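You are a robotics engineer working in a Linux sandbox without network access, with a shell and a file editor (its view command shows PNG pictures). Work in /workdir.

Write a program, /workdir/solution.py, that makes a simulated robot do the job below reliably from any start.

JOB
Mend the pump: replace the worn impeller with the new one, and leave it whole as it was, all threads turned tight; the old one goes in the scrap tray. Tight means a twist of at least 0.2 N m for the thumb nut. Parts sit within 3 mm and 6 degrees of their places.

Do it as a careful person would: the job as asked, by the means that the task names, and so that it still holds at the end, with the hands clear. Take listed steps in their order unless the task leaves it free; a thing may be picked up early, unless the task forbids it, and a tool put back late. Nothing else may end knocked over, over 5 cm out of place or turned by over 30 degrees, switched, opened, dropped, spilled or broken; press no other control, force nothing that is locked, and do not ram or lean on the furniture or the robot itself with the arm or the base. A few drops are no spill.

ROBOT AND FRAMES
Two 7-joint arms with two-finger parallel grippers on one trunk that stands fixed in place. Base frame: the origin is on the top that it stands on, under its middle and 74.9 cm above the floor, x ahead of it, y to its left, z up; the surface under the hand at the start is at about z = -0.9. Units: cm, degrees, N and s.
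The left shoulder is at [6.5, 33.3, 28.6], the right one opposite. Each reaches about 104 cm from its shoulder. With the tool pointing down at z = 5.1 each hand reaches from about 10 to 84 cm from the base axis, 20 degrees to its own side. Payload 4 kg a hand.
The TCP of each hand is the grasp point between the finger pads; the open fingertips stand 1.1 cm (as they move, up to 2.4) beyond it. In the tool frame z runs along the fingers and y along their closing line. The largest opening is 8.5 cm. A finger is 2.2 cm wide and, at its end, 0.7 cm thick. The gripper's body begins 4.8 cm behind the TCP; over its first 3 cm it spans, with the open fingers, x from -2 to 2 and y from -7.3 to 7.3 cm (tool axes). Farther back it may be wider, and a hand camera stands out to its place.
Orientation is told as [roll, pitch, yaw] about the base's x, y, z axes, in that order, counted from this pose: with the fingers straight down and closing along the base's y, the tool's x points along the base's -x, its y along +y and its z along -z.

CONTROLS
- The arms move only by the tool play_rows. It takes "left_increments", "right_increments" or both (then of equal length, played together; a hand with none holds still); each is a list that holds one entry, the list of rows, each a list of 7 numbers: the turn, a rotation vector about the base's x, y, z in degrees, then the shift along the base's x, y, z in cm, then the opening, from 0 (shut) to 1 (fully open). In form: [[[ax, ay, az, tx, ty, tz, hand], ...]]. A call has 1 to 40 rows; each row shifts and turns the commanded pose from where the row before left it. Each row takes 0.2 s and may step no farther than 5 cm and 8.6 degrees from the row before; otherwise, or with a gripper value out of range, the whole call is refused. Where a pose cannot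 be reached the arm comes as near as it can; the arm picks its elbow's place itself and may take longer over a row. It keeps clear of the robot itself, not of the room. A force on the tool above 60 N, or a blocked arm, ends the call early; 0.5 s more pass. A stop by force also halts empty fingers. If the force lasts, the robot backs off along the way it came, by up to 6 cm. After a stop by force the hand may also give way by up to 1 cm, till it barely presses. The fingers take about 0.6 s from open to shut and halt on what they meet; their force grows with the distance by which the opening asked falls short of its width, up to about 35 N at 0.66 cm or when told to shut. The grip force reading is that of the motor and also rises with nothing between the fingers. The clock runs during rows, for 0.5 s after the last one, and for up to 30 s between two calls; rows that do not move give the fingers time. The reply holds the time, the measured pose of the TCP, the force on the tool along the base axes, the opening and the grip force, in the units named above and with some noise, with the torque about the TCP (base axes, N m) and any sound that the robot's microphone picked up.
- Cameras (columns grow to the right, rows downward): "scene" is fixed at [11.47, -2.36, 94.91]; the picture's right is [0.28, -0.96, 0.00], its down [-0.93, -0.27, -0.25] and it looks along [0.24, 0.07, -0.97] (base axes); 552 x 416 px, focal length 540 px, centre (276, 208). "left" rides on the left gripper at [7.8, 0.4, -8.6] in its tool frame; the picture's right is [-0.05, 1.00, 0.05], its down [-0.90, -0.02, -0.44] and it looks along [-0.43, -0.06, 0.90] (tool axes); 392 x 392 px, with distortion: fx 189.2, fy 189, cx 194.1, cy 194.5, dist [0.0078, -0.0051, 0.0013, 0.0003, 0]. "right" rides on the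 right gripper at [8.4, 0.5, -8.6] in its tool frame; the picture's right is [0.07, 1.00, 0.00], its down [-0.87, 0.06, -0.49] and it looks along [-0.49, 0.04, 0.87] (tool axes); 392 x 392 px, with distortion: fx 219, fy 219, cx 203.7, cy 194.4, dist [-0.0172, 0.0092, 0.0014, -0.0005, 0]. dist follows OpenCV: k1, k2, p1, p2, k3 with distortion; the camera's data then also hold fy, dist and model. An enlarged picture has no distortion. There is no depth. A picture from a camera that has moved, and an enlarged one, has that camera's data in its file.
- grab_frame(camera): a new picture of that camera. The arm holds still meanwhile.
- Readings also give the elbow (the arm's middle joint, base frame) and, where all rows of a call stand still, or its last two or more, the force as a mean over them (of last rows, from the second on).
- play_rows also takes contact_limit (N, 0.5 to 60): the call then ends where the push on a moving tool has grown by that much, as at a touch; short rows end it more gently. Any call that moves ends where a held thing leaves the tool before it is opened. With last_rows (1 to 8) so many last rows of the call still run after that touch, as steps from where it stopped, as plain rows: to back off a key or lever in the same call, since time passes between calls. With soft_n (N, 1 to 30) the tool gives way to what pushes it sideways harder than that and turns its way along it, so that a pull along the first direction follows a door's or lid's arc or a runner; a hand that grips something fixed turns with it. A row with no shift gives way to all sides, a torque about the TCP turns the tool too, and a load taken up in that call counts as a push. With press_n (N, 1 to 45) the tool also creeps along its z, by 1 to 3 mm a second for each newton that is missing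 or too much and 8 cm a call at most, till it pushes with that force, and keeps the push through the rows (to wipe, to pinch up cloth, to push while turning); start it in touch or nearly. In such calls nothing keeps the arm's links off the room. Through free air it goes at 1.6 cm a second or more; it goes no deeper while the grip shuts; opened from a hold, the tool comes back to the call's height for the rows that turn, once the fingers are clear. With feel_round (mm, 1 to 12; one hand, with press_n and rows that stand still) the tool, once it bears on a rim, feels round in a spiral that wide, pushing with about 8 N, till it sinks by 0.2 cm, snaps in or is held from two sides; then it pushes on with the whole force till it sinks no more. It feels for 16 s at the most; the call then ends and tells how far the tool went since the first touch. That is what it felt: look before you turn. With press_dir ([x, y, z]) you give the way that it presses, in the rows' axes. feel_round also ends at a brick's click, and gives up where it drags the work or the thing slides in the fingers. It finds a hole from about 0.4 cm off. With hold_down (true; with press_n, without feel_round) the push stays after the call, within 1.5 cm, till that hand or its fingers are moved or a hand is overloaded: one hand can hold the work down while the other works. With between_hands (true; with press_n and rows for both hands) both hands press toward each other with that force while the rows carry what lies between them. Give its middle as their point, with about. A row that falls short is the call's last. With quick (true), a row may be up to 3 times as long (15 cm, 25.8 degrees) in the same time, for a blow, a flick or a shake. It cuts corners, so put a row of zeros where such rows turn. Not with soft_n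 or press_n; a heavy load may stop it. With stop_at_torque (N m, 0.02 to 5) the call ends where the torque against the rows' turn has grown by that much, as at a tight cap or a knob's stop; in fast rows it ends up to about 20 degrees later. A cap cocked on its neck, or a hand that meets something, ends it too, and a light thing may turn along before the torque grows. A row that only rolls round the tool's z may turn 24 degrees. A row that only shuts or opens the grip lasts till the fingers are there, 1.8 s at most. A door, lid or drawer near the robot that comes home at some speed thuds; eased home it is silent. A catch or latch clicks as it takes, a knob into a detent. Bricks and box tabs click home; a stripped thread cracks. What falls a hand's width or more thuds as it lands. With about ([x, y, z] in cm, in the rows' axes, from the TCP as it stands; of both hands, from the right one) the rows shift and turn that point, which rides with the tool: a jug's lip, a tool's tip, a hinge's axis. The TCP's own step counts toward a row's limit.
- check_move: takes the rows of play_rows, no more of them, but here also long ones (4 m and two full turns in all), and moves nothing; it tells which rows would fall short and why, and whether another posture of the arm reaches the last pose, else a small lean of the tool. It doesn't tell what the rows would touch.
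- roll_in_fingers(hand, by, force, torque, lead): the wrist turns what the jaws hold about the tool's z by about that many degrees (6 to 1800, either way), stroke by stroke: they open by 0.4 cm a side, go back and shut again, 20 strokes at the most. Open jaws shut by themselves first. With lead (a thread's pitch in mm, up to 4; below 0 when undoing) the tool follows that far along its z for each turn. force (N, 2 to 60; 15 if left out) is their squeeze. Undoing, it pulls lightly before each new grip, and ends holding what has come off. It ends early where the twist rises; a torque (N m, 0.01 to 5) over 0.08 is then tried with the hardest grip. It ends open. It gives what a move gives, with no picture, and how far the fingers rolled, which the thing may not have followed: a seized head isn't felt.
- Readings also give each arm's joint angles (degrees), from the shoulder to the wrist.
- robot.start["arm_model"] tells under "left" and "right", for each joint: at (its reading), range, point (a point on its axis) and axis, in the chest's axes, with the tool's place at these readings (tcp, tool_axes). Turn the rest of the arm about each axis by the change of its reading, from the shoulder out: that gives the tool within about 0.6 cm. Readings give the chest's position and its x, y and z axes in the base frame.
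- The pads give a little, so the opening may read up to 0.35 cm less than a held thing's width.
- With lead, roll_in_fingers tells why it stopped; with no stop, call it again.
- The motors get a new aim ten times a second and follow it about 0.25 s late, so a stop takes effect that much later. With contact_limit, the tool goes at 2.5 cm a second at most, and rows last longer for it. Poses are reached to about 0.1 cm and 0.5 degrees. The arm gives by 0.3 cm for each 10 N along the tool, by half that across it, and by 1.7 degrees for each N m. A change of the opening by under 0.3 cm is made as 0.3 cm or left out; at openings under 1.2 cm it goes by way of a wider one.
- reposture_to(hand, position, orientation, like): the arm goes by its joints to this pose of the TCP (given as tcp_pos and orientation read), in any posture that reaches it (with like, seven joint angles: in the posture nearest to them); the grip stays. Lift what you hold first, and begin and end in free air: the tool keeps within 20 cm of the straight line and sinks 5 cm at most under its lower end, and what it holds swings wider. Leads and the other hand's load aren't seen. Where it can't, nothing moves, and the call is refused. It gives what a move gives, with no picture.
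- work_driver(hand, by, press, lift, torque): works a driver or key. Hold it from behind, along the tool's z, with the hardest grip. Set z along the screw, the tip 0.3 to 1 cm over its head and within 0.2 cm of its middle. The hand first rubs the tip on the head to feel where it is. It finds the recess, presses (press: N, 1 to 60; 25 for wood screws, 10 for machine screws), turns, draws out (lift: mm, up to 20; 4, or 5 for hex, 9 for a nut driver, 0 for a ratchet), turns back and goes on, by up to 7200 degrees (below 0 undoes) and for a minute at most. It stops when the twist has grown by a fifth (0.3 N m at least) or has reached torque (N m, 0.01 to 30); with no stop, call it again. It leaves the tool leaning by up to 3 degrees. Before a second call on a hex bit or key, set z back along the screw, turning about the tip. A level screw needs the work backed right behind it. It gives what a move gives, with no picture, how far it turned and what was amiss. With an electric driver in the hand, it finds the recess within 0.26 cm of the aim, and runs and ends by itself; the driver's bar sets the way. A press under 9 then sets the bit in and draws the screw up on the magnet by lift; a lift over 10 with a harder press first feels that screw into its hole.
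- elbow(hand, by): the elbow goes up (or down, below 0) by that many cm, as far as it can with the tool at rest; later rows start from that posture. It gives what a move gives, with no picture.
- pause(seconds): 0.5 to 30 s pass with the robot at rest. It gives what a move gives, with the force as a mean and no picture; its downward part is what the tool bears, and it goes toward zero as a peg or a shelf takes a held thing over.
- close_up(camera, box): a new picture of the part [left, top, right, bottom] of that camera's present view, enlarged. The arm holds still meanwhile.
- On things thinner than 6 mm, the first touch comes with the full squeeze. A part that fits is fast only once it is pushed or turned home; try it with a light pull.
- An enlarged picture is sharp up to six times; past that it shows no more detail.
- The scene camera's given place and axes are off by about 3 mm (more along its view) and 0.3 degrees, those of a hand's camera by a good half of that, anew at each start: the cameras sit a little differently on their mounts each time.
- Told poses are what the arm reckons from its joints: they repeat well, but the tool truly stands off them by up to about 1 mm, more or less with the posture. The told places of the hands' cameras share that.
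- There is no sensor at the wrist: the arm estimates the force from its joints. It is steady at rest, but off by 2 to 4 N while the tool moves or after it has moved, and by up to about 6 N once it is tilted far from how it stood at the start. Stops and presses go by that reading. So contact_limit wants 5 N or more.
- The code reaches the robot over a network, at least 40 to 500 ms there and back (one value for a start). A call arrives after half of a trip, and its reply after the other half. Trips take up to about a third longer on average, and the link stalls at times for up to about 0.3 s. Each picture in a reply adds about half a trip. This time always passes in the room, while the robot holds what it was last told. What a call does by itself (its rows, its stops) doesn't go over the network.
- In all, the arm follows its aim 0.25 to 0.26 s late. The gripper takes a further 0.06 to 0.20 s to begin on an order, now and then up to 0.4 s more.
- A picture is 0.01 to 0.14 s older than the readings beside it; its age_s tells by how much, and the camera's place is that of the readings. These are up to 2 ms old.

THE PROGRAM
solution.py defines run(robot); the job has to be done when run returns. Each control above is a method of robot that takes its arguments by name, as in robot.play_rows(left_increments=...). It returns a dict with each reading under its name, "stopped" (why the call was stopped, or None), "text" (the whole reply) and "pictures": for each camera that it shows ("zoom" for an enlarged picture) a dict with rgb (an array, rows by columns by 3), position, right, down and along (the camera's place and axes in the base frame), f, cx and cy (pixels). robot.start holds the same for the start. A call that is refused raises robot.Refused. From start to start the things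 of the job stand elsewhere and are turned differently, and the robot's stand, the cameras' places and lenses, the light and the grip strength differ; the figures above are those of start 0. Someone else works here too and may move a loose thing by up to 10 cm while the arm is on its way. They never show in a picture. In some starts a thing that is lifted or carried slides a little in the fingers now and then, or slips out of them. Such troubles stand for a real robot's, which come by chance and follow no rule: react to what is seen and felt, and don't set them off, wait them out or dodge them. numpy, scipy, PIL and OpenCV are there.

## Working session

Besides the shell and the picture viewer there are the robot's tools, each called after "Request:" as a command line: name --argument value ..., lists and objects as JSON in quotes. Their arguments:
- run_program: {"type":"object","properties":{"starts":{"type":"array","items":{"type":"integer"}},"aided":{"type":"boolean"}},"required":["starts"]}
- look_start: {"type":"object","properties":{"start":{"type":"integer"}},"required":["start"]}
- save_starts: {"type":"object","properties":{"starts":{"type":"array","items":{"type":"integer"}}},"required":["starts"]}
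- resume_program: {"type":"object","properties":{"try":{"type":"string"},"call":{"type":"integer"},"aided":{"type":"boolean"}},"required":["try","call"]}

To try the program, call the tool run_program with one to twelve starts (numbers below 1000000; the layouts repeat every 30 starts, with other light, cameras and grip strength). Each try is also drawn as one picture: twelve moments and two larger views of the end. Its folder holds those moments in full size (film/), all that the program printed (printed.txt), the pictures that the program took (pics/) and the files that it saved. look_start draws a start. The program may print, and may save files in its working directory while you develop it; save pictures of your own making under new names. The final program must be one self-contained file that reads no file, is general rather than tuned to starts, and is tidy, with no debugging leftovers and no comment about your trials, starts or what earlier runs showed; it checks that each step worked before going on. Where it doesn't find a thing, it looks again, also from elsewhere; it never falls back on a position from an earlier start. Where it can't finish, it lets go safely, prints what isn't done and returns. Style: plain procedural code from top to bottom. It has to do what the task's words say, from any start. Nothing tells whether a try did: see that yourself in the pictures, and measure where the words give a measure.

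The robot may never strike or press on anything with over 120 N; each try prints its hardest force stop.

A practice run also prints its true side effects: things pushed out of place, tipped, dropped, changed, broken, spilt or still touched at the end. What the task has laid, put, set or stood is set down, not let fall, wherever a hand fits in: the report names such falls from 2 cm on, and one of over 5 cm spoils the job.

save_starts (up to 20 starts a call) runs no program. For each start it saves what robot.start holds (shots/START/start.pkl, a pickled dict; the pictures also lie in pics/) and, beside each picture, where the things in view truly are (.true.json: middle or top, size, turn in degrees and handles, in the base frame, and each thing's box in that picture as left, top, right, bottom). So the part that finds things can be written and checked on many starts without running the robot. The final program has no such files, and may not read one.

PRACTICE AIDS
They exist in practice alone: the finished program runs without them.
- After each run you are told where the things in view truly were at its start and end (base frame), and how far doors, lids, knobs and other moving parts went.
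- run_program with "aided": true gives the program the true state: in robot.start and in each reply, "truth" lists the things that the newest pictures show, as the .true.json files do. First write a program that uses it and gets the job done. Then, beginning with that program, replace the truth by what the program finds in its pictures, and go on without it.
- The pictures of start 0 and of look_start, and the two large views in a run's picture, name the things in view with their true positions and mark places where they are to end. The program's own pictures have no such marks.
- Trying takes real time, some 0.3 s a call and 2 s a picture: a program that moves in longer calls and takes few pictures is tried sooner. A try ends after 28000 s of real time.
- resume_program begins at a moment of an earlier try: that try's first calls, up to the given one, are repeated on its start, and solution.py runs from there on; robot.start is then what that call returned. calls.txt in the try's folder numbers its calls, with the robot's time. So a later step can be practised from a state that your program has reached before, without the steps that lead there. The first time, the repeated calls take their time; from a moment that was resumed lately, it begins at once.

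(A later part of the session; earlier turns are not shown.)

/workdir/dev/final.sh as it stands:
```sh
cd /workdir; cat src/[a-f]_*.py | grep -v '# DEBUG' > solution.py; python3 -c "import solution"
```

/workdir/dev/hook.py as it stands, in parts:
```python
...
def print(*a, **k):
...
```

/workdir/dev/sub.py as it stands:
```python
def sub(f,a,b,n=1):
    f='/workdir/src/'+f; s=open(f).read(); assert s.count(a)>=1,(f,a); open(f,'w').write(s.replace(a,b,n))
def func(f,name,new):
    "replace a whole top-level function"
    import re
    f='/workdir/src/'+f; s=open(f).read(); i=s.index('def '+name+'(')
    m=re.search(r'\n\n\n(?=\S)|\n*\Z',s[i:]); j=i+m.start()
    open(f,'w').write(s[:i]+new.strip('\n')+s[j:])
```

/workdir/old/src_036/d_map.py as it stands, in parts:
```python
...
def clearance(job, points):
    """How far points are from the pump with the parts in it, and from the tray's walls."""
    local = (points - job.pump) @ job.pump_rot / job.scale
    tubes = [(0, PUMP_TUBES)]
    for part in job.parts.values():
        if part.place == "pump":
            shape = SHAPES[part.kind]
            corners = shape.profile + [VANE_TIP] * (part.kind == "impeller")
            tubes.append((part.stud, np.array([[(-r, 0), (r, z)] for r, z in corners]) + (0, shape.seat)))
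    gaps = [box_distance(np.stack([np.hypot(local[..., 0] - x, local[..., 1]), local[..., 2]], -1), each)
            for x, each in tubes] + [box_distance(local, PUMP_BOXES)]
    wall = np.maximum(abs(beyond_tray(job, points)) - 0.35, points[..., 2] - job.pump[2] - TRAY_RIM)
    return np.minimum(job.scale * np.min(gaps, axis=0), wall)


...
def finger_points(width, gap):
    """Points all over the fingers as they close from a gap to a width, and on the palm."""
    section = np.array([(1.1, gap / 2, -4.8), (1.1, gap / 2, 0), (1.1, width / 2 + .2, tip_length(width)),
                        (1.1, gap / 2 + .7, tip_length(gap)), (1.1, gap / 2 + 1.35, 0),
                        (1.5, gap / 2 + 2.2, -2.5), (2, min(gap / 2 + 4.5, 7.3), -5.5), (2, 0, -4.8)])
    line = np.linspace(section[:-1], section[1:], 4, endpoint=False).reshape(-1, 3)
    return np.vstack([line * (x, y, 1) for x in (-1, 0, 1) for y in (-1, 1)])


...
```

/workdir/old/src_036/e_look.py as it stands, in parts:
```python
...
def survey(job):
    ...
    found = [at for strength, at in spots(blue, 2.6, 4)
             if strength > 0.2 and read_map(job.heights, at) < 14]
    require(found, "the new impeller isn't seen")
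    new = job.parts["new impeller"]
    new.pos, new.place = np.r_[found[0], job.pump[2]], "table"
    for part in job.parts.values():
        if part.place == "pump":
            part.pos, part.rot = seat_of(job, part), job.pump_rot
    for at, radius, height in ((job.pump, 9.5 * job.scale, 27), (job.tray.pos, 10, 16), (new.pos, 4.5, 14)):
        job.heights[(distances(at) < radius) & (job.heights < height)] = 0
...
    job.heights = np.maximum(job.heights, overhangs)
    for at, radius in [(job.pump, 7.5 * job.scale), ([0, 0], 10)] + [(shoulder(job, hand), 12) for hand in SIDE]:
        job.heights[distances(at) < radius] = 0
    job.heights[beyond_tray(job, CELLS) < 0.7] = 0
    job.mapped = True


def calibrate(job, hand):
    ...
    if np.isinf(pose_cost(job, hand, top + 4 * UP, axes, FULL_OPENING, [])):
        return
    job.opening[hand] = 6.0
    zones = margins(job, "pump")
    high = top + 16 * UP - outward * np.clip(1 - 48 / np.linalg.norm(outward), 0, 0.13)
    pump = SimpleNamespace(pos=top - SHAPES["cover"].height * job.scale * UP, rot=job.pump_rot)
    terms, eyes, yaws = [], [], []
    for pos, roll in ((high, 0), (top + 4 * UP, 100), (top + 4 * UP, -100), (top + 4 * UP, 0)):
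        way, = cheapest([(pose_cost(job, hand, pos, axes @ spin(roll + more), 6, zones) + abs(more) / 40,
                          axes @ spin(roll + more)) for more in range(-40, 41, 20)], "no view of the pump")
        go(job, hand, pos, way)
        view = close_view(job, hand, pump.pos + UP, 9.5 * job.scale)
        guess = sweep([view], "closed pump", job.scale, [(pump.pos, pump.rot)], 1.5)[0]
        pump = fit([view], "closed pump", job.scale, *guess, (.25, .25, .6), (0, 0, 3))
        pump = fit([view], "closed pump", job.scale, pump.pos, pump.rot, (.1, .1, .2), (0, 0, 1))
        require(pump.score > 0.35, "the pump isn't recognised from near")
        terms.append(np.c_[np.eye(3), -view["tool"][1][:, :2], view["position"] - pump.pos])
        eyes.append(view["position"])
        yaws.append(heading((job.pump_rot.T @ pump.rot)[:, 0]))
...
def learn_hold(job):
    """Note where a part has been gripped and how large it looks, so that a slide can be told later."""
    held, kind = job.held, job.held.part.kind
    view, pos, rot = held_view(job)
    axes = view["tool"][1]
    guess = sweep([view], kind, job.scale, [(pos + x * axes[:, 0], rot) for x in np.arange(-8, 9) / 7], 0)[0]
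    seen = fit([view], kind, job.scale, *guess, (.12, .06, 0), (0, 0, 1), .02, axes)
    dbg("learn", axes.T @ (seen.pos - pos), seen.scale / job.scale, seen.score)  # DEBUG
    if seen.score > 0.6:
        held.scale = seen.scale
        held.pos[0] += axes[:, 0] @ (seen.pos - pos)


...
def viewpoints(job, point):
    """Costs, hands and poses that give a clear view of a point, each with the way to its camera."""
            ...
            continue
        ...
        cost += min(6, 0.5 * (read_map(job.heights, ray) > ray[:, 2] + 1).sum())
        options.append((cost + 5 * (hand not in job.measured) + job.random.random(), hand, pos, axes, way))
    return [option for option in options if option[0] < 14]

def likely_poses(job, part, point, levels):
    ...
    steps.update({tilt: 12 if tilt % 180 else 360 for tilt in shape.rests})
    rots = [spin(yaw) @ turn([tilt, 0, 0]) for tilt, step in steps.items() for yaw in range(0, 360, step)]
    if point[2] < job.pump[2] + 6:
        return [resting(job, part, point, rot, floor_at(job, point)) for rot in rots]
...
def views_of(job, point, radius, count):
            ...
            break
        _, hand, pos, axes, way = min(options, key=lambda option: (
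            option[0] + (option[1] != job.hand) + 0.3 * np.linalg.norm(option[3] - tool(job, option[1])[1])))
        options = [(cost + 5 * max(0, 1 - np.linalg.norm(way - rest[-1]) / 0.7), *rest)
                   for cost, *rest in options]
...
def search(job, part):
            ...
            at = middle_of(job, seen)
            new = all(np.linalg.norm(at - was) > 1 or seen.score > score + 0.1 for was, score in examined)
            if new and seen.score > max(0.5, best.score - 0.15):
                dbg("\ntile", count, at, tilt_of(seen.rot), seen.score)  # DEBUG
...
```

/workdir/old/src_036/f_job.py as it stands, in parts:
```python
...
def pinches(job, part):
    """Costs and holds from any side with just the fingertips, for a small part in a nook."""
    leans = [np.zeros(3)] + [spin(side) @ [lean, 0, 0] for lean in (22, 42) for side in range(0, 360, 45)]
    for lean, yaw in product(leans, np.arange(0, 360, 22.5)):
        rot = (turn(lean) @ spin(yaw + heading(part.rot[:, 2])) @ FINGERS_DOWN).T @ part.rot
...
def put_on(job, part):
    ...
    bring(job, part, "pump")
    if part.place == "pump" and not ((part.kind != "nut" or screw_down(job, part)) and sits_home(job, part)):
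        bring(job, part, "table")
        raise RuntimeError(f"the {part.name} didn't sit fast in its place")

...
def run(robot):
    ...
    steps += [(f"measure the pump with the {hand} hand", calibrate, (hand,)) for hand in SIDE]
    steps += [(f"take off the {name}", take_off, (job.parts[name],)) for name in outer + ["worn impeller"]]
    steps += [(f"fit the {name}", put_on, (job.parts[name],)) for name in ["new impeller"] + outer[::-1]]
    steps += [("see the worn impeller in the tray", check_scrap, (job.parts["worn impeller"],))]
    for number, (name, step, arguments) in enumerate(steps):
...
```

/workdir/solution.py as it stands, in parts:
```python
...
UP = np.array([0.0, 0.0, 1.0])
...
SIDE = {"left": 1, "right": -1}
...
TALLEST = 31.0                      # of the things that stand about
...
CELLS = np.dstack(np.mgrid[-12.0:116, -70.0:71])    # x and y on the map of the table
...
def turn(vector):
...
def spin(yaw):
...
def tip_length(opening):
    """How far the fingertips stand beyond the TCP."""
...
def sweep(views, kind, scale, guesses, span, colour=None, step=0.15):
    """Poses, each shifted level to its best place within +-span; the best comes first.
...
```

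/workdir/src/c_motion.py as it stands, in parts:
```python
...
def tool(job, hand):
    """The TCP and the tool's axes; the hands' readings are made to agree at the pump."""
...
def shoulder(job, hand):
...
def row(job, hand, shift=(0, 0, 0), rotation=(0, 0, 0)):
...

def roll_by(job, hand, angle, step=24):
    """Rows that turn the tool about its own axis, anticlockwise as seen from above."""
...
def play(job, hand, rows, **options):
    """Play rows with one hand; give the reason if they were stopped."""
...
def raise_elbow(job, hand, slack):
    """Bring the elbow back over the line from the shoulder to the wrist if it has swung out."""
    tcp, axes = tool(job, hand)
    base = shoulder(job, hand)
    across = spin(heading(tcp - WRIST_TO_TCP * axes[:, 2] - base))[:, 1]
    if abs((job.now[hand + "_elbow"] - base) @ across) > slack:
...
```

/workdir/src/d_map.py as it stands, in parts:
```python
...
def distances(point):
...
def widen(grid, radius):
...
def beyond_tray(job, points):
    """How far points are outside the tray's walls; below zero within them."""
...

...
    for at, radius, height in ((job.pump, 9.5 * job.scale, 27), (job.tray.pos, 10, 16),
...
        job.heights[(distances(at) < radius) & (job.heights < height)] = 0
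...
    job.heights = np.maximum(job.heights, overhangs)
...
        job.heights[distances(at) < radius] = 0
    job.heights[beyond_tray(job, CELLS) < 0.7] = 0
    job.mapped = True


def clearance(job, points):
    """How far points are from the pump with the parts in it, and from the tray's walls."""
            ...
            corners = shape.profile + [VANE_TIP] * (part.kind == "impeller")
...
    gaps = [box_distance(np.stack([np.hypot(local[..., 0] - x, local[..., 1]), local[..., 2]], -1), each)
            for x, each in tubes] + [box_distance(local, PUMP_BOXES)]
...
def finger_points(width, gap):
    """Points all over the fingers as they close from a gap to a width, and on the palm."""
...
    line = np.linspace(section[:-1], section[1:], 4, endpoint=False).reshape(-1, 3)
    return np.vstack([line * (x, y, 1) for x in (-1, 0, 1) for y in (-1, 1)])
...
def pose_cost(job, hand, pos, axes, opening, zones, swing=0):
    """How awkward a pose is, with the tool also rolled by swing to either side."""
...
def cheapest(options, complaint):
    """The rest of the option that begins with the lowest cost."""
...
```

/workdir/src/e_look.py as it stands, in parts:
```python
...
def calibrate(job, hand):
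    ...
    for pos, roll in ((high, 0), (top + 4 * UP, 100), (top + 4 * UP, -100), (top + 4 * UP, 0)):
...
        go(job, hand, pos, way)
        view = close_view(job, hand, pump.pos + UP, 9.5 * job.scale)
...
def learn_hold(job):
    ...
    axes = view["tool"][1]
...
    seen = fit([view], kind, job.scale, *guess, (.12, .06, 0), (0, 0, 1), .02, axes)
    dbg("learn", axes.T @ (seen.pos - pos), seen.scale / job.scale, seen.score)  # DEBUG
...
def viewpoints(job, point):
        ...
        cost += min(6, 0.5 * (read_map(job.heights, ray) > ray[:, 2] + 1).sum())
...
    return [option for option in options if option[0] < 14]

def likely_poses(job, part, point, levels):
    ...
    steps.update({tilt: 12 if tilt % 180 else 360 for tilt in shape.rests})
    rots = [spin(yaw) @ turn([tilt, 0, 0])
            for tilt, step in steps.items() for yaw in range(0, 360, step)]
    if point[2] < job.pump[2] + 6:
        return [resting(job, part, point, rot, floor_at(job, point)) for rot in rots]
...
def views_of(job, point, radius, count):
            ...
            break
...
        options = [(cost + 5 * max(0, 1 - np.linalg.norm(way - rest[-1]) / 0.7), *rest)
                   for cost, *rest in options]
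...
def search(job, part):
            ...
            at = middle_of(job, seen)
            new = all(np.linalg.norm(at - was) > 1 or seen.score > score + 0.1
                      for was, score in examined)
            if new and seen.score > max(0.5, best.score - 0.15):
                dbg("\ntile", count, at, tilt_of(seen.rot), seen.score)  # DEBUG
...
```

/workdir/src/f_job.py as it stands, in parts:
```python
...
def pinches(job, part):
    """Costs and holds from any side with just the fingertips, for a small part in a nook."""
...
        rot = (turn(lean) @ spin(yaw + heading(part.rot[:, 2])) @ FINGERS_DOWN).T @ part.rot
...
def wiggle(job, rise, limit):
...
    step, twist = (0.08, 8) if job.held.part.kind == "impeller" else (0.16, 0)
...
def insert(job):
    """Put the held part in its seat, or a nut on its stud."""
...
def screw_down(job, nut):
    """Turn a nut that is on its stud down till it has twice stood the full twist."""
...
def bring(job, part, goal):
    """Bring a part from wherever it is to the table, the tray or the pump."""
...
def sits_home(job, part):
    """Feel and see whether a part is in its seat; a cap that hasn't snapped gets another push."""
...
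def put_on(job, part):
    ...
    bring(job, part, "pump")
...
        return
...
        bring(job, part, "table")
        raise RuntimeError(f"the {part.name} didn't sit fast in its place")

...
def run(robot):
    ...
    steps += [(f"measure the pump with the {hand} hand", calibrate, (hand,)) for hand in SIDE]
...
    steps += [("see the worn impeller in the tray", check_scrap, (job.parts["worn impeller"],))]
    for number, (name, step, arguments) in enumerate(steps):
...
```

```bash
cd /workdir; cat > /tmp/e.py <<'E'
import sys,re; sys.path.insert(0,'dev')
from sub import *
for f in ('c_motion.py','f_job.py'):
    t=open('src/'+f).read(); open('src/'+f,'w').write(re.sub(r'\broll\(job','roll_by(job',t))
sub('d_map.py','''            tubes.append((part.stud, np.array([[(-r, 0), (r, z)] for r, z in corners]) + (0, shape.seat)))
''','''            discs = np.array([[(-r, 0), (r, z)] for r, z in corners]) + (0, shape.seat)
            tubes.append((part.stud, discs))
''')
sub('d_map.py','''    section = np.array([(1.1, gap / 2, -4.8), (1.1, gap / 2, 0), (1.1, width / 2 + .2, tip_length(width)),
                        (1.1, gap / 2 + .7, tip_length(gap)), (1.1, gap / 2 + 1.35, 0),
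                        (1.5, gap / 2 + 2.2, -2.5), (2, min(gap / 2 + 4.5, 7.3), -5.5), (2, 0, -4.8)])
''','''    half = gap / 2
    section = np.array([(1.1, half, -4.8), (1.1, half, 0), (1.1, width / 2 + .2, tip_length(width)),
                        (1.1, half + .7, tip_length(gap)), (1.1, half + 1.35, 0),
                        (1.5, half + 2.2, -2.5), (2, min(half + 4.5, 7.3), -5.5), (2, 0, -4.8)])
''')
sub('e_look.py','''    for at, radius, height in ((job.pump, 9.5 * job.scale, 27), (job.tray.pos, 10, 16), (new.pos, 4.5, 14)):
        job.heights[(distances(at) < radius) & (job.heights < height)] = 0
    overhangs = widen(job.heights * (job.heights > 11) * (job.inside > 0), 2)
    job.heights = np.maximum(job.heights, overhangs)
    for at, radius in [(job.pump, 7.5 * job.scale), ([0, 0], 10)] + [(shoulder(job, hand), 12) for hand in SIDE]:
        job.heights[distances(at) < radius] = 0
    job.heights[beyond_tray(job, CELLS) < 0.7] = 0
    job.mapped = True
''','''    finish_map(job)
''')
sub('d_map.py','''def clearance(job, points):''','''def finish_map(job):
    """Take the things whose shapes are known off the height map, and allow for overhangs."""
    for at, radius, height in ((job.pump, 9.5 * job.scale, 27), (job.tray.pos, 10, 16),
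                               (job.parts["new impeller"].pos, 4.5, 14)):
        job.heights[(distances(at) < radius) & (job.heights < height)] = 0
    overhangs = widen(job.heights * (job.heights > 11) * (job.inside > 0), 2)
    job.heights = np.maximum(job.heights, overhangs)
    columns = [([0, 0], 10)] + [(shoulder(job, hand), 12) for hand in SIDE]
    for at, radius in [(job.pump, 7.5 * job.scale)] + columns:
        job.heights[distances(at) < radius] = 0
    job.heights[beyond_tray(job, CELLS) < 0.7] = 0
    job.mapped = True


def clearance(job, points):''')
sub('e_look.py','''        way, = cheapest([(pose_cost(job, hand, pos, axes @ spin(roll + more), 6, zones) + abs(more) / 40,
                          axes @ spin(roll + more)) for more in range(-40, 41, 20)], "no view of the pump")
''','''        ways = [(abs(more) / 40, axes @ spin(roll + more)) for more in range(-40, 41, 20)]
        way, = cheapest([(cost + pose_cost(job, hand, pos, way, 6, zones), way) for cost, way in ways],
                        "there is no view of the pump")
''')
sub('e_look.py','''    guess = sweep([view], kind, job.scale, [(pos + x * axes[:, 0], rot) for x in np.arange(-8, 9) / 7], 0)[0]
''','''    guesses = [(pos + x * axes[:, 0], rot) for x in np.arange(-8, 9) / 7]
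    guess = sweep([view], kind, job.scale, guesses, 0)[0]
''')
sub('e_look.py','''        options.append((cost + 5 * (hand not in job.measured) + job.random.random(), hand, pos, axes, way))
''','''        cost += 5 * (hand not in job.measured) + job.random.random()
        options.append((cost, hand, pos, axes, way))
''')
sub('e_look.py','''    rots = [spin(yaw) @ turn([tilt, 0, 0]) for tilt, step in steps.items() for yaw in range(0, 360, step)]
''','''    rots = [spin(yaw) @ turn([tilt, 0, 0])
            for tilt, step in steps.items() for yaw in range(0, 360, step)]
''')
sub('e_look.py','''        _, hand, pos, axes, way = min(options, key=lambda option: (
            option[0] + (option[1] != job.hand) + 0.3 * np.linalg.norm(option[3] - tool(job, option[1])[1])))
''','''        efforts = [cost + (hand != job.hand) + 0.3 * np.linalg.norm(axes - tool(job, hand)[1])
                   for cost, hand, _, axes, _ in options]
        _, hand, pos, axes, way = options[np.argmin(efforts)]
''')
sub('e_look.py','''            new = all(np.linalg.norm(at - was) > 1 or seen.score > score + 0.1 for was, score in examined)
''','''            new = all(np.linalg.norm(at - was) > 1 or seen.score > score + 0.1
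                      for was, score in examined)
''')
sub('f_job.py','''    leans = [np.zeros(3)] + [spin(side) @ [lean, 0, 0] for lean in (22, 42) for side in range(0, 360, 45)]
    for lean, yaw in product(leans, np.arange(0, 360, 22.5)):''','''    leans = [spin(side) @ [lean, 0, 0] for lean in (22, 42) for side in range(0, 360, 45)]
    for lean, yaw in product([np.zeros(3)] + leans, np.arange(0, 360, 22.5)):''')
sub('f_job.py','"""Raise or sink the held part till the push has grown by limit; an impeller is twisted to and fro."""',
'"""Raise or sink the held part, up to a limit of force; an impeller is twisted to and fro."""')
sub('f_job.py','''    if part.place == "pump" and not ((part.kind != "nut" or screw_down(job, part)) and sits_home(job, part)):
        bring(job, part, "table")
''','''    if part.place == "cover":
        return
    fast = part.kind != "nut" or screw_down(job, part)
    if not (fast and sits_home(job, part)):
        bring(job, part, "table")
''')
sub('f_job.py','''    steps += [(f"take off the {name}", take_off, (job.parts[name],)) for name in outer + ["worn impeller"]]
    steps += [(f"fit the {name}", put_on, (job.parts[name],)) for name in ["new impeller"] + outer[::-1]]
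''','''    for name in outer + ["worn impeller"]:
        steps.append((f"take off the {name}", take_off, (job.parts[name],)))
    for name in ["new impeller"] + outer[::-1]:
        steps.append((f"fit the {name}", put_on, (job.parts[name],)))
''')
E
python3 /tmp/e.py; sh dev/final.sh; awk 'length>105' solution.py; python3 - <<'E'
import ast,builtins,re
t=open('/workdir/solution.py').read(); m=ast.parse(t)
top={n.name for n in m.body if isinstance(n,ast.FunctionDef)}|{x.id for n in m.body if isinstance(n,ast.Assign) for g in n.targets for x in ast.walk(g) if isinstance(x,ast.Name)}|{a.asname or a.name for n in m.body if isinstance(n,(ast.Import,ast.ImportFrom)) for a in n.names}
print('unused',[n for n in top if len(re.findall(r'\b'+n+r'\b',t))<2])
for f in m.body:
    if isinstance(f,ast.FunctionDef):
        st={x.id for x in ast.walk(f) if isinstance(x,ast.Name) and isinstance(x.ctx,ast.Store)}|{x.arg for x in ast.walk(f) if isinstance(x,ast.arg)}|{x.name for x in ast.walk(f) if isinstance(x,ast.ExceptHandler) and x.name}
        ld={x.id for x in ast.walk(f) if isinstance(x,ast.Name) and isinstance(x.ctx,ast.Load)}
        u=ld-st-top-set(dir(builtins)); w=st-ld-{'_'}
        if u or w: print(f.name,'undefined',u,'unused',w)
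E
python3 dev/t_survey_all.py 036
```

```text
unused ['run']
unflip_wrist undefined set() unused {'axes'}
12
```

```bash
cd /workdir; cat > /tmp/e.py <<'E'
import sys,re; sys.path.insert(0,'dev')
from sub import *
sub('c_motion.py','''    tcp, axes = tool(job, hand)
    play(job, hand, [row(job, hand, max(0, TALLEST + 7 - tcp[2]) / 10 * UP)] * 10)
''','''    rise = max(0, TALLEST + 7 - tool(job, hand)[0][2])
    play(job, hand, [row(job, hand, rise / 10 * UP)] * 10)
''')
E
python3 /tmp/e.py; sh dev/final.sh; grep -c "DEBUG\|dbg\|pickle" solution.py; tail -32 solution.py
```

```text
0
                          opening={hand: FULL_OPENING for hand in SIDE},
                          arm_error={hand: np.zeros(3) for hand in SIDE},
                          mount_error={hand: np.zeros(3) for hand in SIDE})
    job.first_views = {camera: corrected(job, camera, picture)
                       for camera, picture in robot.start["pictures"].items()}
    job.views = list(job.first_views.values())
    return job


def run(robot):
    job = begin(robot)
    outer = ["first nut", "second nut", "cover", "ring", "cap"]
    steps = [("find the pump, the new impeller and the tray", survey, ())]
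    steps += [(f"measure the pump with the {hand} hand", calibrate, (hand,)) for hand in SIDE]
    for name in outer + ["worn impeller"]:
        steps.append((f"take off the {name}", take_off, (job.parts[name],)))
    for name in ["new impeller"] + outer[::-1]:
        steps.append((f"fit the {name}", put_on, (job.parts[name],)))
    steps += [("see the worn impeller in the tray", check_scrap, (job.parts["worn impeller"],))]
    for number, (name, step, arguments) in enumerate(steps):
        job.avoided.clear()
        for job.attempt in range(ATTEMPTS):
            if succeeds(job, name, step, *arguments):
                break
            succeeds(job, "back off", back_off)
        else:
            print("Not done:", "; ".join(later[0] for later in steps[number:]) + ".")
            succeeds(job, "let go", let_go)
            break
    else:
        print("The pump is mended.")
    succeeds(job, "get the hands clear", clear_hands)
```

Request:
run_program --starts '[242,243,244,245,246,247,249,250,251,255,256,258]'

```text
start 242: the program ran to its end; ended at 1625 s after 859 calls; force stops 0; side effects: none; picture: runs/037_start242/film.png
truly, at the start (base frame, cm): impeller middle [15.5, 16.2, 0.5], turned 72.0 degrees; inlet ring middle [34.9, 6.2, 8.4], turned -93.0 degrees; pump cover middle [34.9, 6.3, 11.2], turned -93.0 degrees; thumb nut middle [35.3, 12.7, 9.5], turned -93.0 degrees; thumb nut middle [34.5, -0.2, 9.7], turned -150.0 degrees; scrap top [33.4, -12.2, -0.2], turned -79.0 degrees; leaflet middle [58.4, 4.2, 11.7], turned -108.0 degrees; scrap tray middle [33.4, -12.2, 0.8], turned -79.0 degrees
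truly, at the end (base frame, cm): impeller middle [34.9, 6.3, 7.4], turned 86.0 degrees; inlet ring middle [34.9, 6.2, 8.4], turned -90.0 degrees; pump cover middle [34.8, 6.2, 11.2], turned -93.0 degrees; retaining cap middle [34.9, 6.2, 9.4], turned -93.0 degrees; thumb nut middle [35.3, 12.7, 9.5], turned -149.0 degrees; thumb nut middle [34.5, -0.2, 9.5], turned -63.0 degrees; worn impeller middle [33.5, -12.2, 0.9], turned -97.0 degrees; scrap top [33.4, -12.2, -0.2], turned -79.0 degrees; scrap tray middle [33.4, -12.2, 0.8], turned -79.0 degrees; leaflet middle [58.4, 4.2, 11.7], turned -108.0 degrees
The pump is mended.

start 243: the program ran to its end; ended at 1388 s after 774 calls; force stops 0; side effects: none; picture: runs/037_start243/film.png
truly, at the start (base frame, cm): impeller middle [42.4, 23.5, 0.3], turned 102.0 degrees; inlet ring middle [34.5, 12.5, 8.6], turned -88.0 degrees; pump cover middle [34.5, 12.5, 11.5], turned -88.0 degrees; retaining cap middle [34.5, 12.5, 9.6], turned -88.0 degrees; thumb nut middle [34.3, 19.4, 9.8], turned -88.0 degrees; thumb nut middle [34.7, 5.6, 9.8], turned -88.0 degrees; worn impeller middle [34.5, 12.5, 7.5], turned -88.0 degrees; scrap top [37.1, -7.4, -0.5], turned -179.0 degrees; scrap tray middle [37.1, -7.4, 0.6], turned -179.0 degrees; leaflet middle [67.2, 11.3, 11.8], turned -82.0 degrees
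truly, at the end (base frame, cm): impeller middle [34.4, 12.5, 7.5], turned -148.0 degrees; inlet ring middle [34.5, 12.4, 8.6], turned -88.0 degrees; pump cover middle [34.6, 12.5, 11.5], turned -88.0 degrees; retaining cap middle [34.5, 12.5, 9.6], turned -87.0 degrees; thumb nut middle [34.3, 19.4, 9.8], turned -146.0 degrees; thumb nut middle [34.7, 5.6, 9.8], turned -105.0 degrees; worn impeller middle [36.9, -7.4, 0.7], turned -120.0 degrees; scrap top [37.1, -7.4, -0.5], turned -179.0 degrees; scrap tray middle [37.1, -7.4, 0.6], turned -179.0 degrees
The pump is mended.

start 244: the program ran to its end; ended at 1635 s after 904 calls; force stops 0; side effects: none; picture: runs/037_start244/film.png
truly, at the start (base frame, cm): impeller middle [49.4, -6.9, 0.7], turned 96.0 degrees; inlet ring middle [56.7, 9.2, 9.2], turned 13.0 degrees; pump cover middle [56.7, 9.2, 12.1], turned 13.0 degrees; thumb nut middle [50.0, 7.7, 10.4], turned 13.0 degrees; thumb nut middle [63.5, 10.7, 10.5], turned -179.0 degrees; scrap top [71.4, 12.2, -0.1], turned 0.0 degrees; leaflet middle [41.6, 30.6, 12.3], turned 33.0 degrees
truly, at the end (base frame, cm): impeller middle [56.8, 9.2, 8.1], turned 72.0 degrees; inlet ring middle [56.8, 9.2, 9.2], turned 23.0 degrees; pump cover middle [56.7, 9.2, 12.1], turned 13.0 degrees; thumb nut middle [50.0, 7.7, 10.4], turned -15.0 degrees; thumb nut middle [63.5, 10.7, 10.4], turned 5.0 degrees; worn impeller middle [71.3, 11.9, 1.1], turned 90.0 degrees; scrap top [71.4, 12.2, -0.1], turned 0.0 degrees; scrap tray middle [71.4, 12.2, 0.9], turned 0.0 degrees; leaflet middle [41.6, 30.6, 12.3], turned 33.0 degrees
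Trying to fit the ring: the left arm was stopped on its way: stopped in row 8 (left hand): the held thing left the tool; the commanded pose is now the measured one.
Trying to back off: the part slipped out of the fingers.
The pump is mended.

start 245: the program ran to its end; ended at 1530 s after 931 calls; force stops 0; side effects: none; picture: runs/037_start245/film.png
truly, at the start (base frame, cm): impeller middle [25.6, 30.5, 0.9], turned 173.0 degrees; inlet ring middle [30.3, 15.9, 8.6], turned -83.0 degrees; pump cover middle [30.3, 15.9, 11.3], turned -83.0 degrees; thumb nut middle [29.6, 22.3, 9.8], turned 46.0 degrees; thumb nut middle [31.1, 9.6, 9.7], turned -83.0 degrees; scrap top [20.0, 1.9, 0.1], turned 37.0 degrees; laundry detergent middle [34.1, -27.2, 14.0], turned -9.0 degrees; scrap tray middle [20.0, 1.9, 1.1], turned 37.0 degrees; leaflet middle [62.3, 14.0, 13.4], turned -94.0 degrees
truly, at the end (base frame, cm): impeller middle [30.4, 15.9, 7.6], turned 157.0 degrees; inlet ring middle [30.2, 15.8, 8.6], turned -84.0 degrees; pump cover middle [30.3, 15.9, 11.3], turned -83.0 degrees; retaining cap middle [30.3, 15.9, 9.6], turned -83.0 degrees; thumb nut middle [29.6, 22.3, 9.7], turned -131.0 degrees; thumb nut middle [31.1, 9.6, 9.7], turned -161.0 degrees; worn impeller middle [19.9, 2.0, 1.2], turned -60.0 degrees; scrap top [20.0, 1.9, 0.1], turned 37.0 degrees; scrap tray middle [20.0, 1.9, 1.1], turned 37.0 degrees; laundry detergent middle [34.1, -27.2, 14.0], turned -9.0 degrees
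Trying to fit the cap: the cap isn't where it was.
The pump is mended.

start 246: the program ran to its end; ended at 1207 s after 742 calls; force stops 0; side effects: none; picture: runs/037_start246/film.png
truly, at the start (base frame, cm): impeller middle [26.6, 22.0, 0.4], turned 100.0 degrees; inlet ring middle [27.3, 2.5, 8.3], turned -104.0 degrees; pump cover middle [27.3, 2.5, 11.1], turned -104.0 degrees; retaining cap middle [27.3, 2.5, 9.3], turned -104.0 degrees; thumb nut middle [28.8, 8.8, 9.5], turned 64.0 degrees; thumb nut middle [25.8, -3.8, 9.5], turned -124.0 degrees; worn impeller middle [27.3, 2.5, 7.3], turned -104.0 degrees; scrap top [11.3, -7.8, -0.3], turned -121.0 degrees; small spray bottle middle [43.9, 34.7, 10.5], turned 6.0 degrees; bathroom spray middle [32.1, -19.4, 12.8], turned 139.0 degrees; leaflet middle [57.3, -5.1, 11.5], turned -92.0 degrees
truly, at the end (base frame, cm): impeller middle [27.3, 2.6, 7.3], turned 136.0 degrees; inlet ring middle [27.2, 2.6, 8.3], turned -103.0 degrees; pump cover middle [27.3, 2.5, 11.1], turned -103.0 degrees; retaining cap middle [27.3, 2.5, 9.3], turned -103.0 degrees; thumb nut middle [28.8, 8.8, 9.4], turned -134.0 degrees; thumb nut middle [25.8, -3.8, 9.4], turned -121.0 degrees; worn impeller middle [11.3, -7.8, 0.8], turned -120.0 degrees; scrap top [11.3, -7.8, -0.3], turned -121.0 degrees; bathroom spray middle [32.1, -19.4, 12.8], turned 139.0 degrees; scrap tray middle [11.3, -7.8, 0.9], turned -121.0 degrees
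The pump is mended.

start 247: the program ran to its end; ended at 1253 s after 696 calls; force stops 0; side effects: none; picture: runs/037_start247/film.png
truly, at the start (base frame, cm): impeller middle [37.2, 15.5, 0.9], turned -141.0 degrees; inlet ring middle [29.0, 5.4, 9.4], turned -100.0 degrees; pump cover middle [29.0, 5.4, 12.3], turned -100.0 degrees; thumb nut middle [30.2, 12.2, 10.6], turned -151.0 degrees; thumb nut middle [27.8, -1.5, 10.7], turned 114.0 degrees; scrap top [35.4, -14.0, 0.1], turned -165.0 degrees; scrap tray middle [35.4, -14.0, 1.1], turned -165.0 degrees; leaflet middle [60.4, 1.7, 13.2], turned -99.0 degrees
truly, at the end (base frame, cm): impeller middle [29.0, 5.4, 8.3], turned 140.0 degrees; inlet ring middle [29.1, 5.4, 9.4], turned -99.0 degrees; pump cover middle [29.1, 5.4, 12.3], turned -99.0 degrees; thumb nut middle [30.2, 12.2, 10.5], turned -26.0 degrees; thumb nut middle [27.8, -1.5, 10.5], turned -144.0 degrees; worn impeller middle [35.6, -14.1, 1.3], turned -60.0 degrees; scrap top [35.4, -14.0, 0.1], turned -165.0 degrees; scrap tray middle [35.4, -14.0, 1.1], turned -165.0 degrees; leaflet middle [60.4, 1.7, 13.2], turned -99.0 degrees; travel wash tube middle [45.1, -41.3, 6.7], turned 6.0 degrees
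The pump is mended.

start 249: the program ran to its end; ended at 1279 s after 750 calls; force stops 0; side effects: none; picture: runs/037_start249/film.png
truly, at the start (base frame, cm): impeller middle [24.0, 20.0, 1.1], turned 73.0 degrees; inlet ring middle [32.7, 10.6, 9.3], turned -78.0 degrees; pump cover middle [32.7, 10.6, 12.2], turned -78.0 degrees; retaining cap middle [32.7, 10.6, 10.3], turned -78.0 degrees; thumb nut middle [31.2, 17.3, 10.5], turned 27.0 degrees; thumb nut middle [34.1, 4.0, 10.5], turned 52.0 degrees; worn impeller middle [32.7, 10.6, 8.3], turned -78.0 degrees; scrap top [40.2, -5.2, 0.2], turned -93.0 degrees; heel balm tube middle [34.7, 42.2, 6.9], turned -106.0 degrees; scrap tray middle [40.2, -5.2, 1.3], turned -93.0 degrees; leaflet middle [60.1, 9.7, 13.4], turned -78.0 degrees
truly, at the end (base frame, cm): inlet ring middle [32.6, 10.5, 9.3], turned -77.0 degrees; pump cover middle [32.6, 10.6, 12.2], turned -77.0 degrees; retaining cap middle [32.7, 10.6, 10.3], turned -78.0 degrees; thumb nut middle [31.2, 17.3, 10.4], turned -95.0 degrees; thumb nut middle [34.1, 4.0, 10.4], turned -88.0 degrees; worn impeller middle [40.2, -5.0, 1.4], turned -90.0 degrees; scrap top [40.2, -5.2, 0.2], turned -93.0 degrees; scrap tray middle [40.2, -5.2, 1.3], turned -93.0 degrees; leaflet middle [60.1, 9.7, 13.4], turned -78.0 degrees
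The pump is mended.

start 250: the program ran to its end; ended at 1677 s after 882 calls; force stops 0; side effects: none; picture: runs/037_start250/film.png
truly, at the start (base frame, cm): impeller middle [35.7, 12.3, 0.9], turned -30.0 degrees; inlet ring middle [27.3, 7.3, 8.6], turned -79.0 degrees; pump cover middle [27.3, 7.3, 11.2], turned -79.0 degrees; thumb nut middle [26.1, 13.5, 9.7], turned 129.0 degrees; thumb nut middle [28.5, 1.1, 9.8], turned 160.0 degrees; scrap top [35.2, -10.2, 0.2], turned -74.0 degrees; washing powder box middle [51.6, 46.3, 11.6], turned -146.0 degrees; scrap tray middle [35.2, -10.2, 1.3], turned -74.0 degrees; leaflet middle [55.7, 3.3, 14.0], turned -81.0 degrees; soap pads box middle [26.9, 28.7, 5.3], turned 170.0 degrees
truly, at the end (base frame, cm): impeller middle [27.4, 7.3, 7.6], turned 85.0 degrees; inlet ring middle [27.3, 7.3, 8.6], turned -86.0 degrees; pump cover middle [27.3, 7.3, 11.2], turned -79.0 degrees; retaining cap middle [27.3, 7.3, 9.5], turned -72.0 degrees; thumb nut middle [26.1, 13.5, 9.6], turned 29.0 degrees; thumb nut middle [28.5, 1.1, 9.6], turned -61.0 degrees; worn impeller middle [35.4, -10.4, 1.3], turned -30.0 degrees; scrap top [35.2, -10.2, 0.2], turned -74.0 degrees; scrap tray middle [35.2, -10.2, 1.3], turned -74.0 degrees; leaflet middle [55.7, 3.3, 14.0], turned -81.0 degrees; soap pads box middle [26.9, 28.7, 5.3], turned 170.0 degrees
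The pump is mended.

start 251: the program ran to its end; ended at 1304 s after 762 calls; force stops 0; side effects: none; picture: runs/037_start251/film.png
truly, at the start (base frame, cm): impeller middle [21.0, 7.2, 0.8], turned 167.0 degrees; inlet ring middle [27.8, 16.2, 9.4], turned -79.0 degrees; pump cover middle [27.8, 16.2, 12.4], turned -79.0 degrees; retaining cap middle [27.8, 16.2, 10.5], turned -79.0 degrees; thumb nut middle [26.4, 23.1, 10.6], turned -79.0 degrees; thumb nut middle [29.2, 9.2, 10.6], turned 6.0 degrees; worn impeller middle [27.8, 16.2, 8.3], turned -79.0 degrees; scrap top [36.3, -14.7, -0.1], turned -78.0 degrees; hair mousse can middle [33.4, 37.6, 9.0], turned 129.0 degrees; scrap tray middle [36.3, -14.7, 1.0], turned -78.0 degrees; leaflet middle [58.6, 30.6, 13.9], turned -75.0 degrees
truly, at the end (base frame, cm): impeller middle [27.8, 16.1, 8.3], turned -79.0 degrees; inlet ring middle [27.8, 16.1, 9.4], turned -78.0 degrees; pump cover middle [27.8, 16.1, 12.4], turned -78.0 degrees; retaining cap middle [27.8, 16.2, 10.5], turned -81.0 degrees; thumb nut middle [26.4, 23.1, 10.6], turned -108.0 degrees; thumb nut middle [29.2, 9.2, 10.6], turned -115.0 degrees; worn impeller middle [36.2, -14.7, 1.2], turned -60.0 degrees; scrap top [36.3, -14.7, -0.1], turned -78.0 degrees; scrap tray middle [36.3, -14.7, 1.0], turned -78.0 degrees; linen spray can middle [30.0, -37.7, 9.4], turned -133.0 degrees; laundry detergent middle [67.3, -26.3, 13.9], turned 7.0 degrees
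The pump is mended.

start 255: the program ran to its end; ended at 1401 s after 839 calls; force stops 0; side effects: none; picture: runs/037_start255/film.png
truly, at the start (base frame, cm): impeller middle [23.7, 22.3, 1.1], turned 139.0 degrees; inlet ring middle [31.5, 8.5, 9.5], turned -95.0 degrees; pump cover middle [31.5, 8.5, 12.5], turned -95.0 degrees; retaining cap middle [31.5, 8.5, 10.6], turned -95.0 degrees; thumb nut middle [32.2, 15.5, 10.7], turned -95.0 degrees; thumb nut middle [30.9, 1.6, 10.7], turned -95.0 degrees; worn impeller middle [31.5, 8.5, 8.4], turned -95.0 degrees; scrap top [31.3, -7.8, 0.2], turned -33.0 degrees; scrap tray middle [31.3, -7.8, 1.4], turned -33.0 degrees; leaflet middle [60.9, 15.9, 14.0], turned -85.0 degrees
truly, at the end (base frame, cm): impeller middle [31.5, 8.5, 8.5], turned 85.0 degrees; inlet ring middle [31.5, 8.6, 9.5], turned -93.0 degrees; pump cover middle [31.4, 8.5, 12.5], turned -95.0 degrees; retaining cap middle [31.5, 8.5, 10.6], turned -96.0 degrees; thumb nut middle [32.2, 15.5, 10.7], turned -162.0 degrees; thumb nut middle [30.9, 1.6, 10.7], turned -128.0 degrees; worn impeller middle [31.2, -7.7, 1.5], turned 180.0 degrees; scrap top [31.3, -7.8, 0.2], turned -33.0 degrees; scrap tray middle [31.3, -7.8, 1.4], turned -33.0 degrees; leaflet middle [60.9, 15.9, 14.0], turned -85.0 degrees
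The pump is mended.

start 256: the program ran to its end; ended at 1416 s after 830 calls; force stops 0; side effects: none; picture: runs/037_start256/film.png
truly, at the start (base frame, cm): impeller middle [29.0, 14.8, 0.6], turned -87.0 degrees; inlet ring middle [37.1, 10.4, 8.8], turned -101.0 degrees; pump cover middle [37.1, 10.4, 11.6], turned -101.0 degrees; thumb nut middle [38.4, 17.0, 9.9], turned -101.0 degrees; thumb nut middle [35.8, 3.8, 9.9], turned -101.0 degrees; scrap top [25.6, -16.4, -0.2], turned -102.0 degrees; leaflet middle [58.9, 6.7, 12.2], turned -119.0 degrees; small spray bottle middle [48.7, 38.5, 10.7], turned -164.0 degrees; scrap tray middle [25.6, -16.4, 1.0], turned -102.0 degrees; hair mousse can middle [69.5, 39.7, 8.9], turned 22.0 degrees
truly, at the end (base frame, cm): impeller middle [37.1, 10.3, 7.7], turned -162.0 degrees; inlet ring middle [37.1, 10.4, 8.8], turned -102.0 degrees; pump cover middle [37.0, 10.4, 11.6], turned -102.0 degrees; thumb nut middle [38.4, 17.0, 9.9], turned -53.0 degrees; thumb nut middle [35.8, 3.8, 9.9], turned -170.0 degrees; worn impeller middle [25.5, -16.3, 1.0], turned -30.0 degrees; scrap top [25.6, -16.4, -0.2], turned -102.0 degrees; scrap tray middle [25.6, -16.4, 1.0], turned -102.0 degrees
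Trying to fit the cover: the fingers didn't get the cover.
The pump is mended.

start 258: the program ran to its end; ended at 1164 s after 689 calls; force stops 0; side effects: none; picture: runs/037_start258/film.png
truly, at the start (base frame, cm): impeller middle [31.5, 25.0, 0.7], turned -115.0 degrees; inlet ring middle [32.5, 11.8, 9.0], turned -90.0 degrees; pump cover middle [32.5, 11.8, 11.9], turned -90.0 degrees; thumb nut middle [32.5, 18.6, 10.2], turned -130.0 degrees; thumb nut middle [32.5, 4.9, 10.2], turned 13.0 degrees; scrap top [31.5, -18.7, -0.1], turned -108.0 degrees; leaflet middle [58.2, 12.1, 12.3], turned -111.0 degrees; silk wash bottle middle [53.3, -29.9, 10.9], turned -161.0 degrees; scrap tray middle [31.5, -18.7, 1.0], turned -108.0 degrees
truly, at the end (base frame, cm): inlet ring middle [32.6, 11.8, 9.0], turned -90.0 degrees; pump cover middle [32.6, 11.8, 11.9], turned -90.0 degrees; retaining cap middle [32.5, 11.8, 10.0], turned -91.0 degrees; thumb nut middle [32.5, 18.6, 10.1], turned -57.0 degrees; thumb nut middle [32.5, 4.9, 10.1], turned -92.0 degrees; worn impeller middle [31.5, -18.8, 1.1], turned -60.0 degrees; scrap top [31.5, -18.8, -0.1], turned -108.0 degrees; scrap tray middle [31.5, -18.8, 1.0], turned -108.0 degrees; silk wash bottle middle [53.3, -29.9, 10.9], turned -161.0 degrees; leaflet middle [58.2, 12.1, 12.3], turned -111.0 degrees
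The pump is mended.
```

```bash
cd /workdir; cp solution.py old/final_037.py; cp -r src old/src_037
python3 - <<'E'
import cv2,glob,numpy as np
T=[]
for d in sorted(glob.glob('/workdir/runs/037_start*')):
    im=cv2.imread(sorted(glob.glob(d+'/film/*'))[-1]); im=cv2.resize(im,(400,300)); cv2.putText(im,d[-3:],(4,20),0,.7,(0,255,255),2); T.append(im)
cv2.imwrite('/tmp/m.png',np.vstack([np.hstack(T[i:i+4]) for i in (0,4,8)]))
E
cmp solution.py runs/037_start258/solution.py && echo same; grep -n "#" solution.py | grep -iv "^[0-9]*:# ---" | sed 's/.*#/#/' | tr '\n' ' '; grep -nc "open(" solution.py
```

```text
same
# in the tool's frame, about # wrist from shoulder # farther from the shoulder the arm lifts less # of the arm, N per cm # lean of the tool over the table # of the things that stand about # for the TCP: shelves may hang overhead # x and y on the map of the table # from the pump's axis # how far the ring reaches below the cover # radius and height # edge points on the ends of the cover's ears # of the wrist on a nut # N, more than the tightest push fit takes # N m, with a margin over the 0.2 asked for # What the gripper sweeps on its way in, in the tool's frame: boxes by two corners. # finger links # palm # camera and its bracket # body # wrist # The pump's body: boxes by two corners, and tubes by their radii and heights. # plate # its tabs # coil # motor # outlet # ears # studs # floor of the housing # its wall # shaft # profile: half section (radius, height); edges: its corners that show as circles; # grip: the width that the fingers hold and the height down to which they reach; # under: the same for fingers that come from its foot; rests: the tilts at which it can lie; # seat: height of its foot in the pump; entry: how far above the seat it first meets the pump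; # period: the turn after which it sits the same way. # plate # motor # outlet # ears and nuts # housing 0
```

View /tmp/m.png

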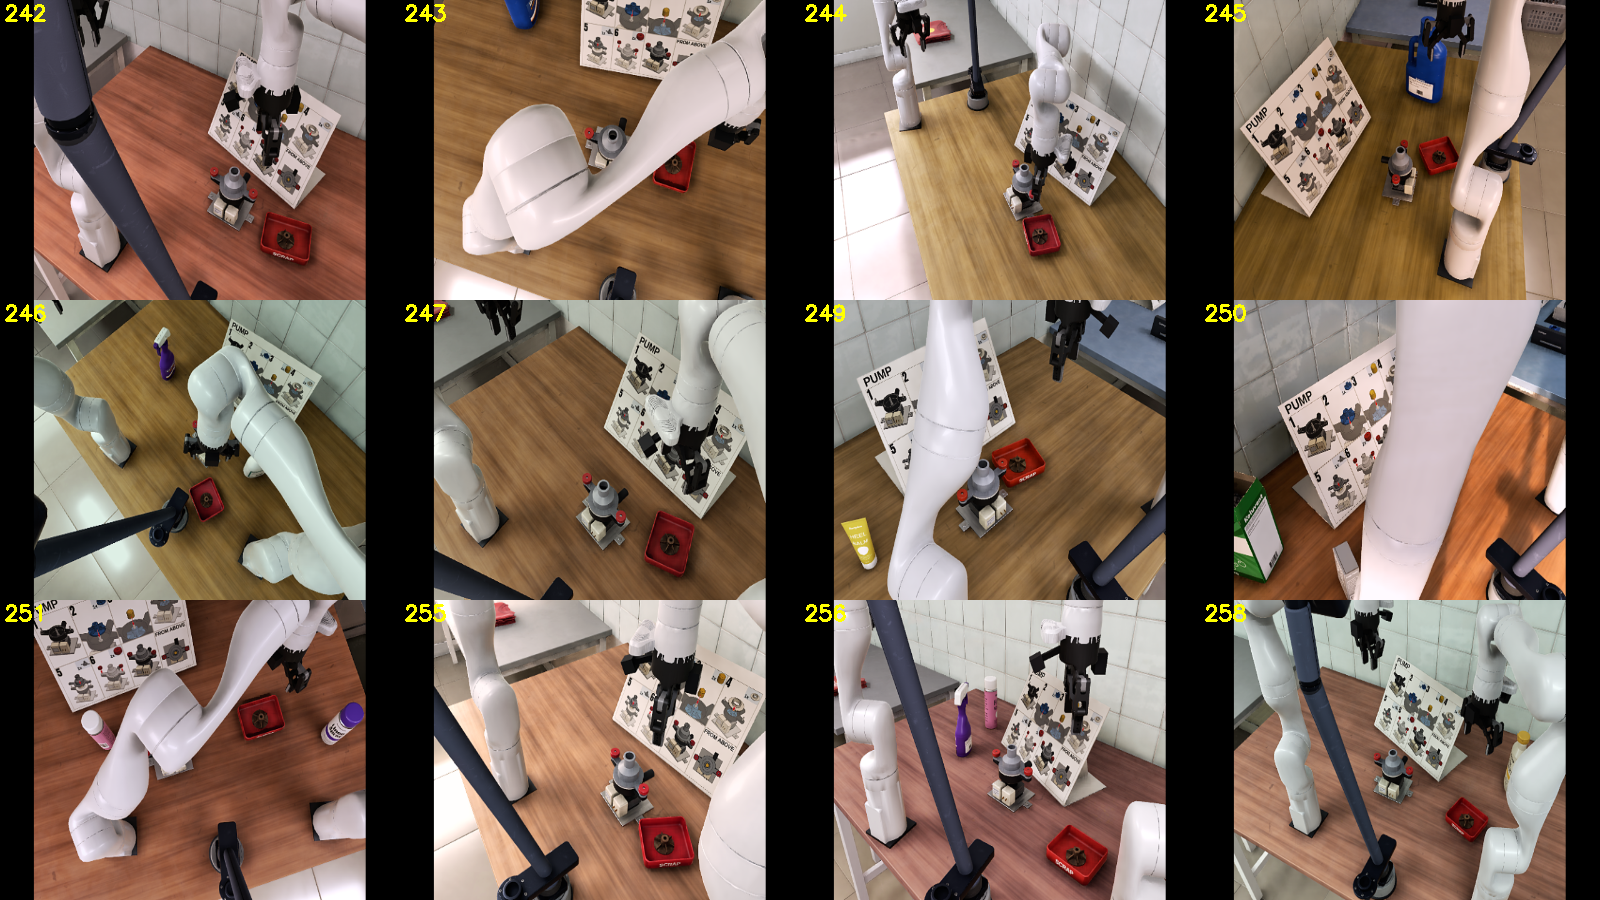

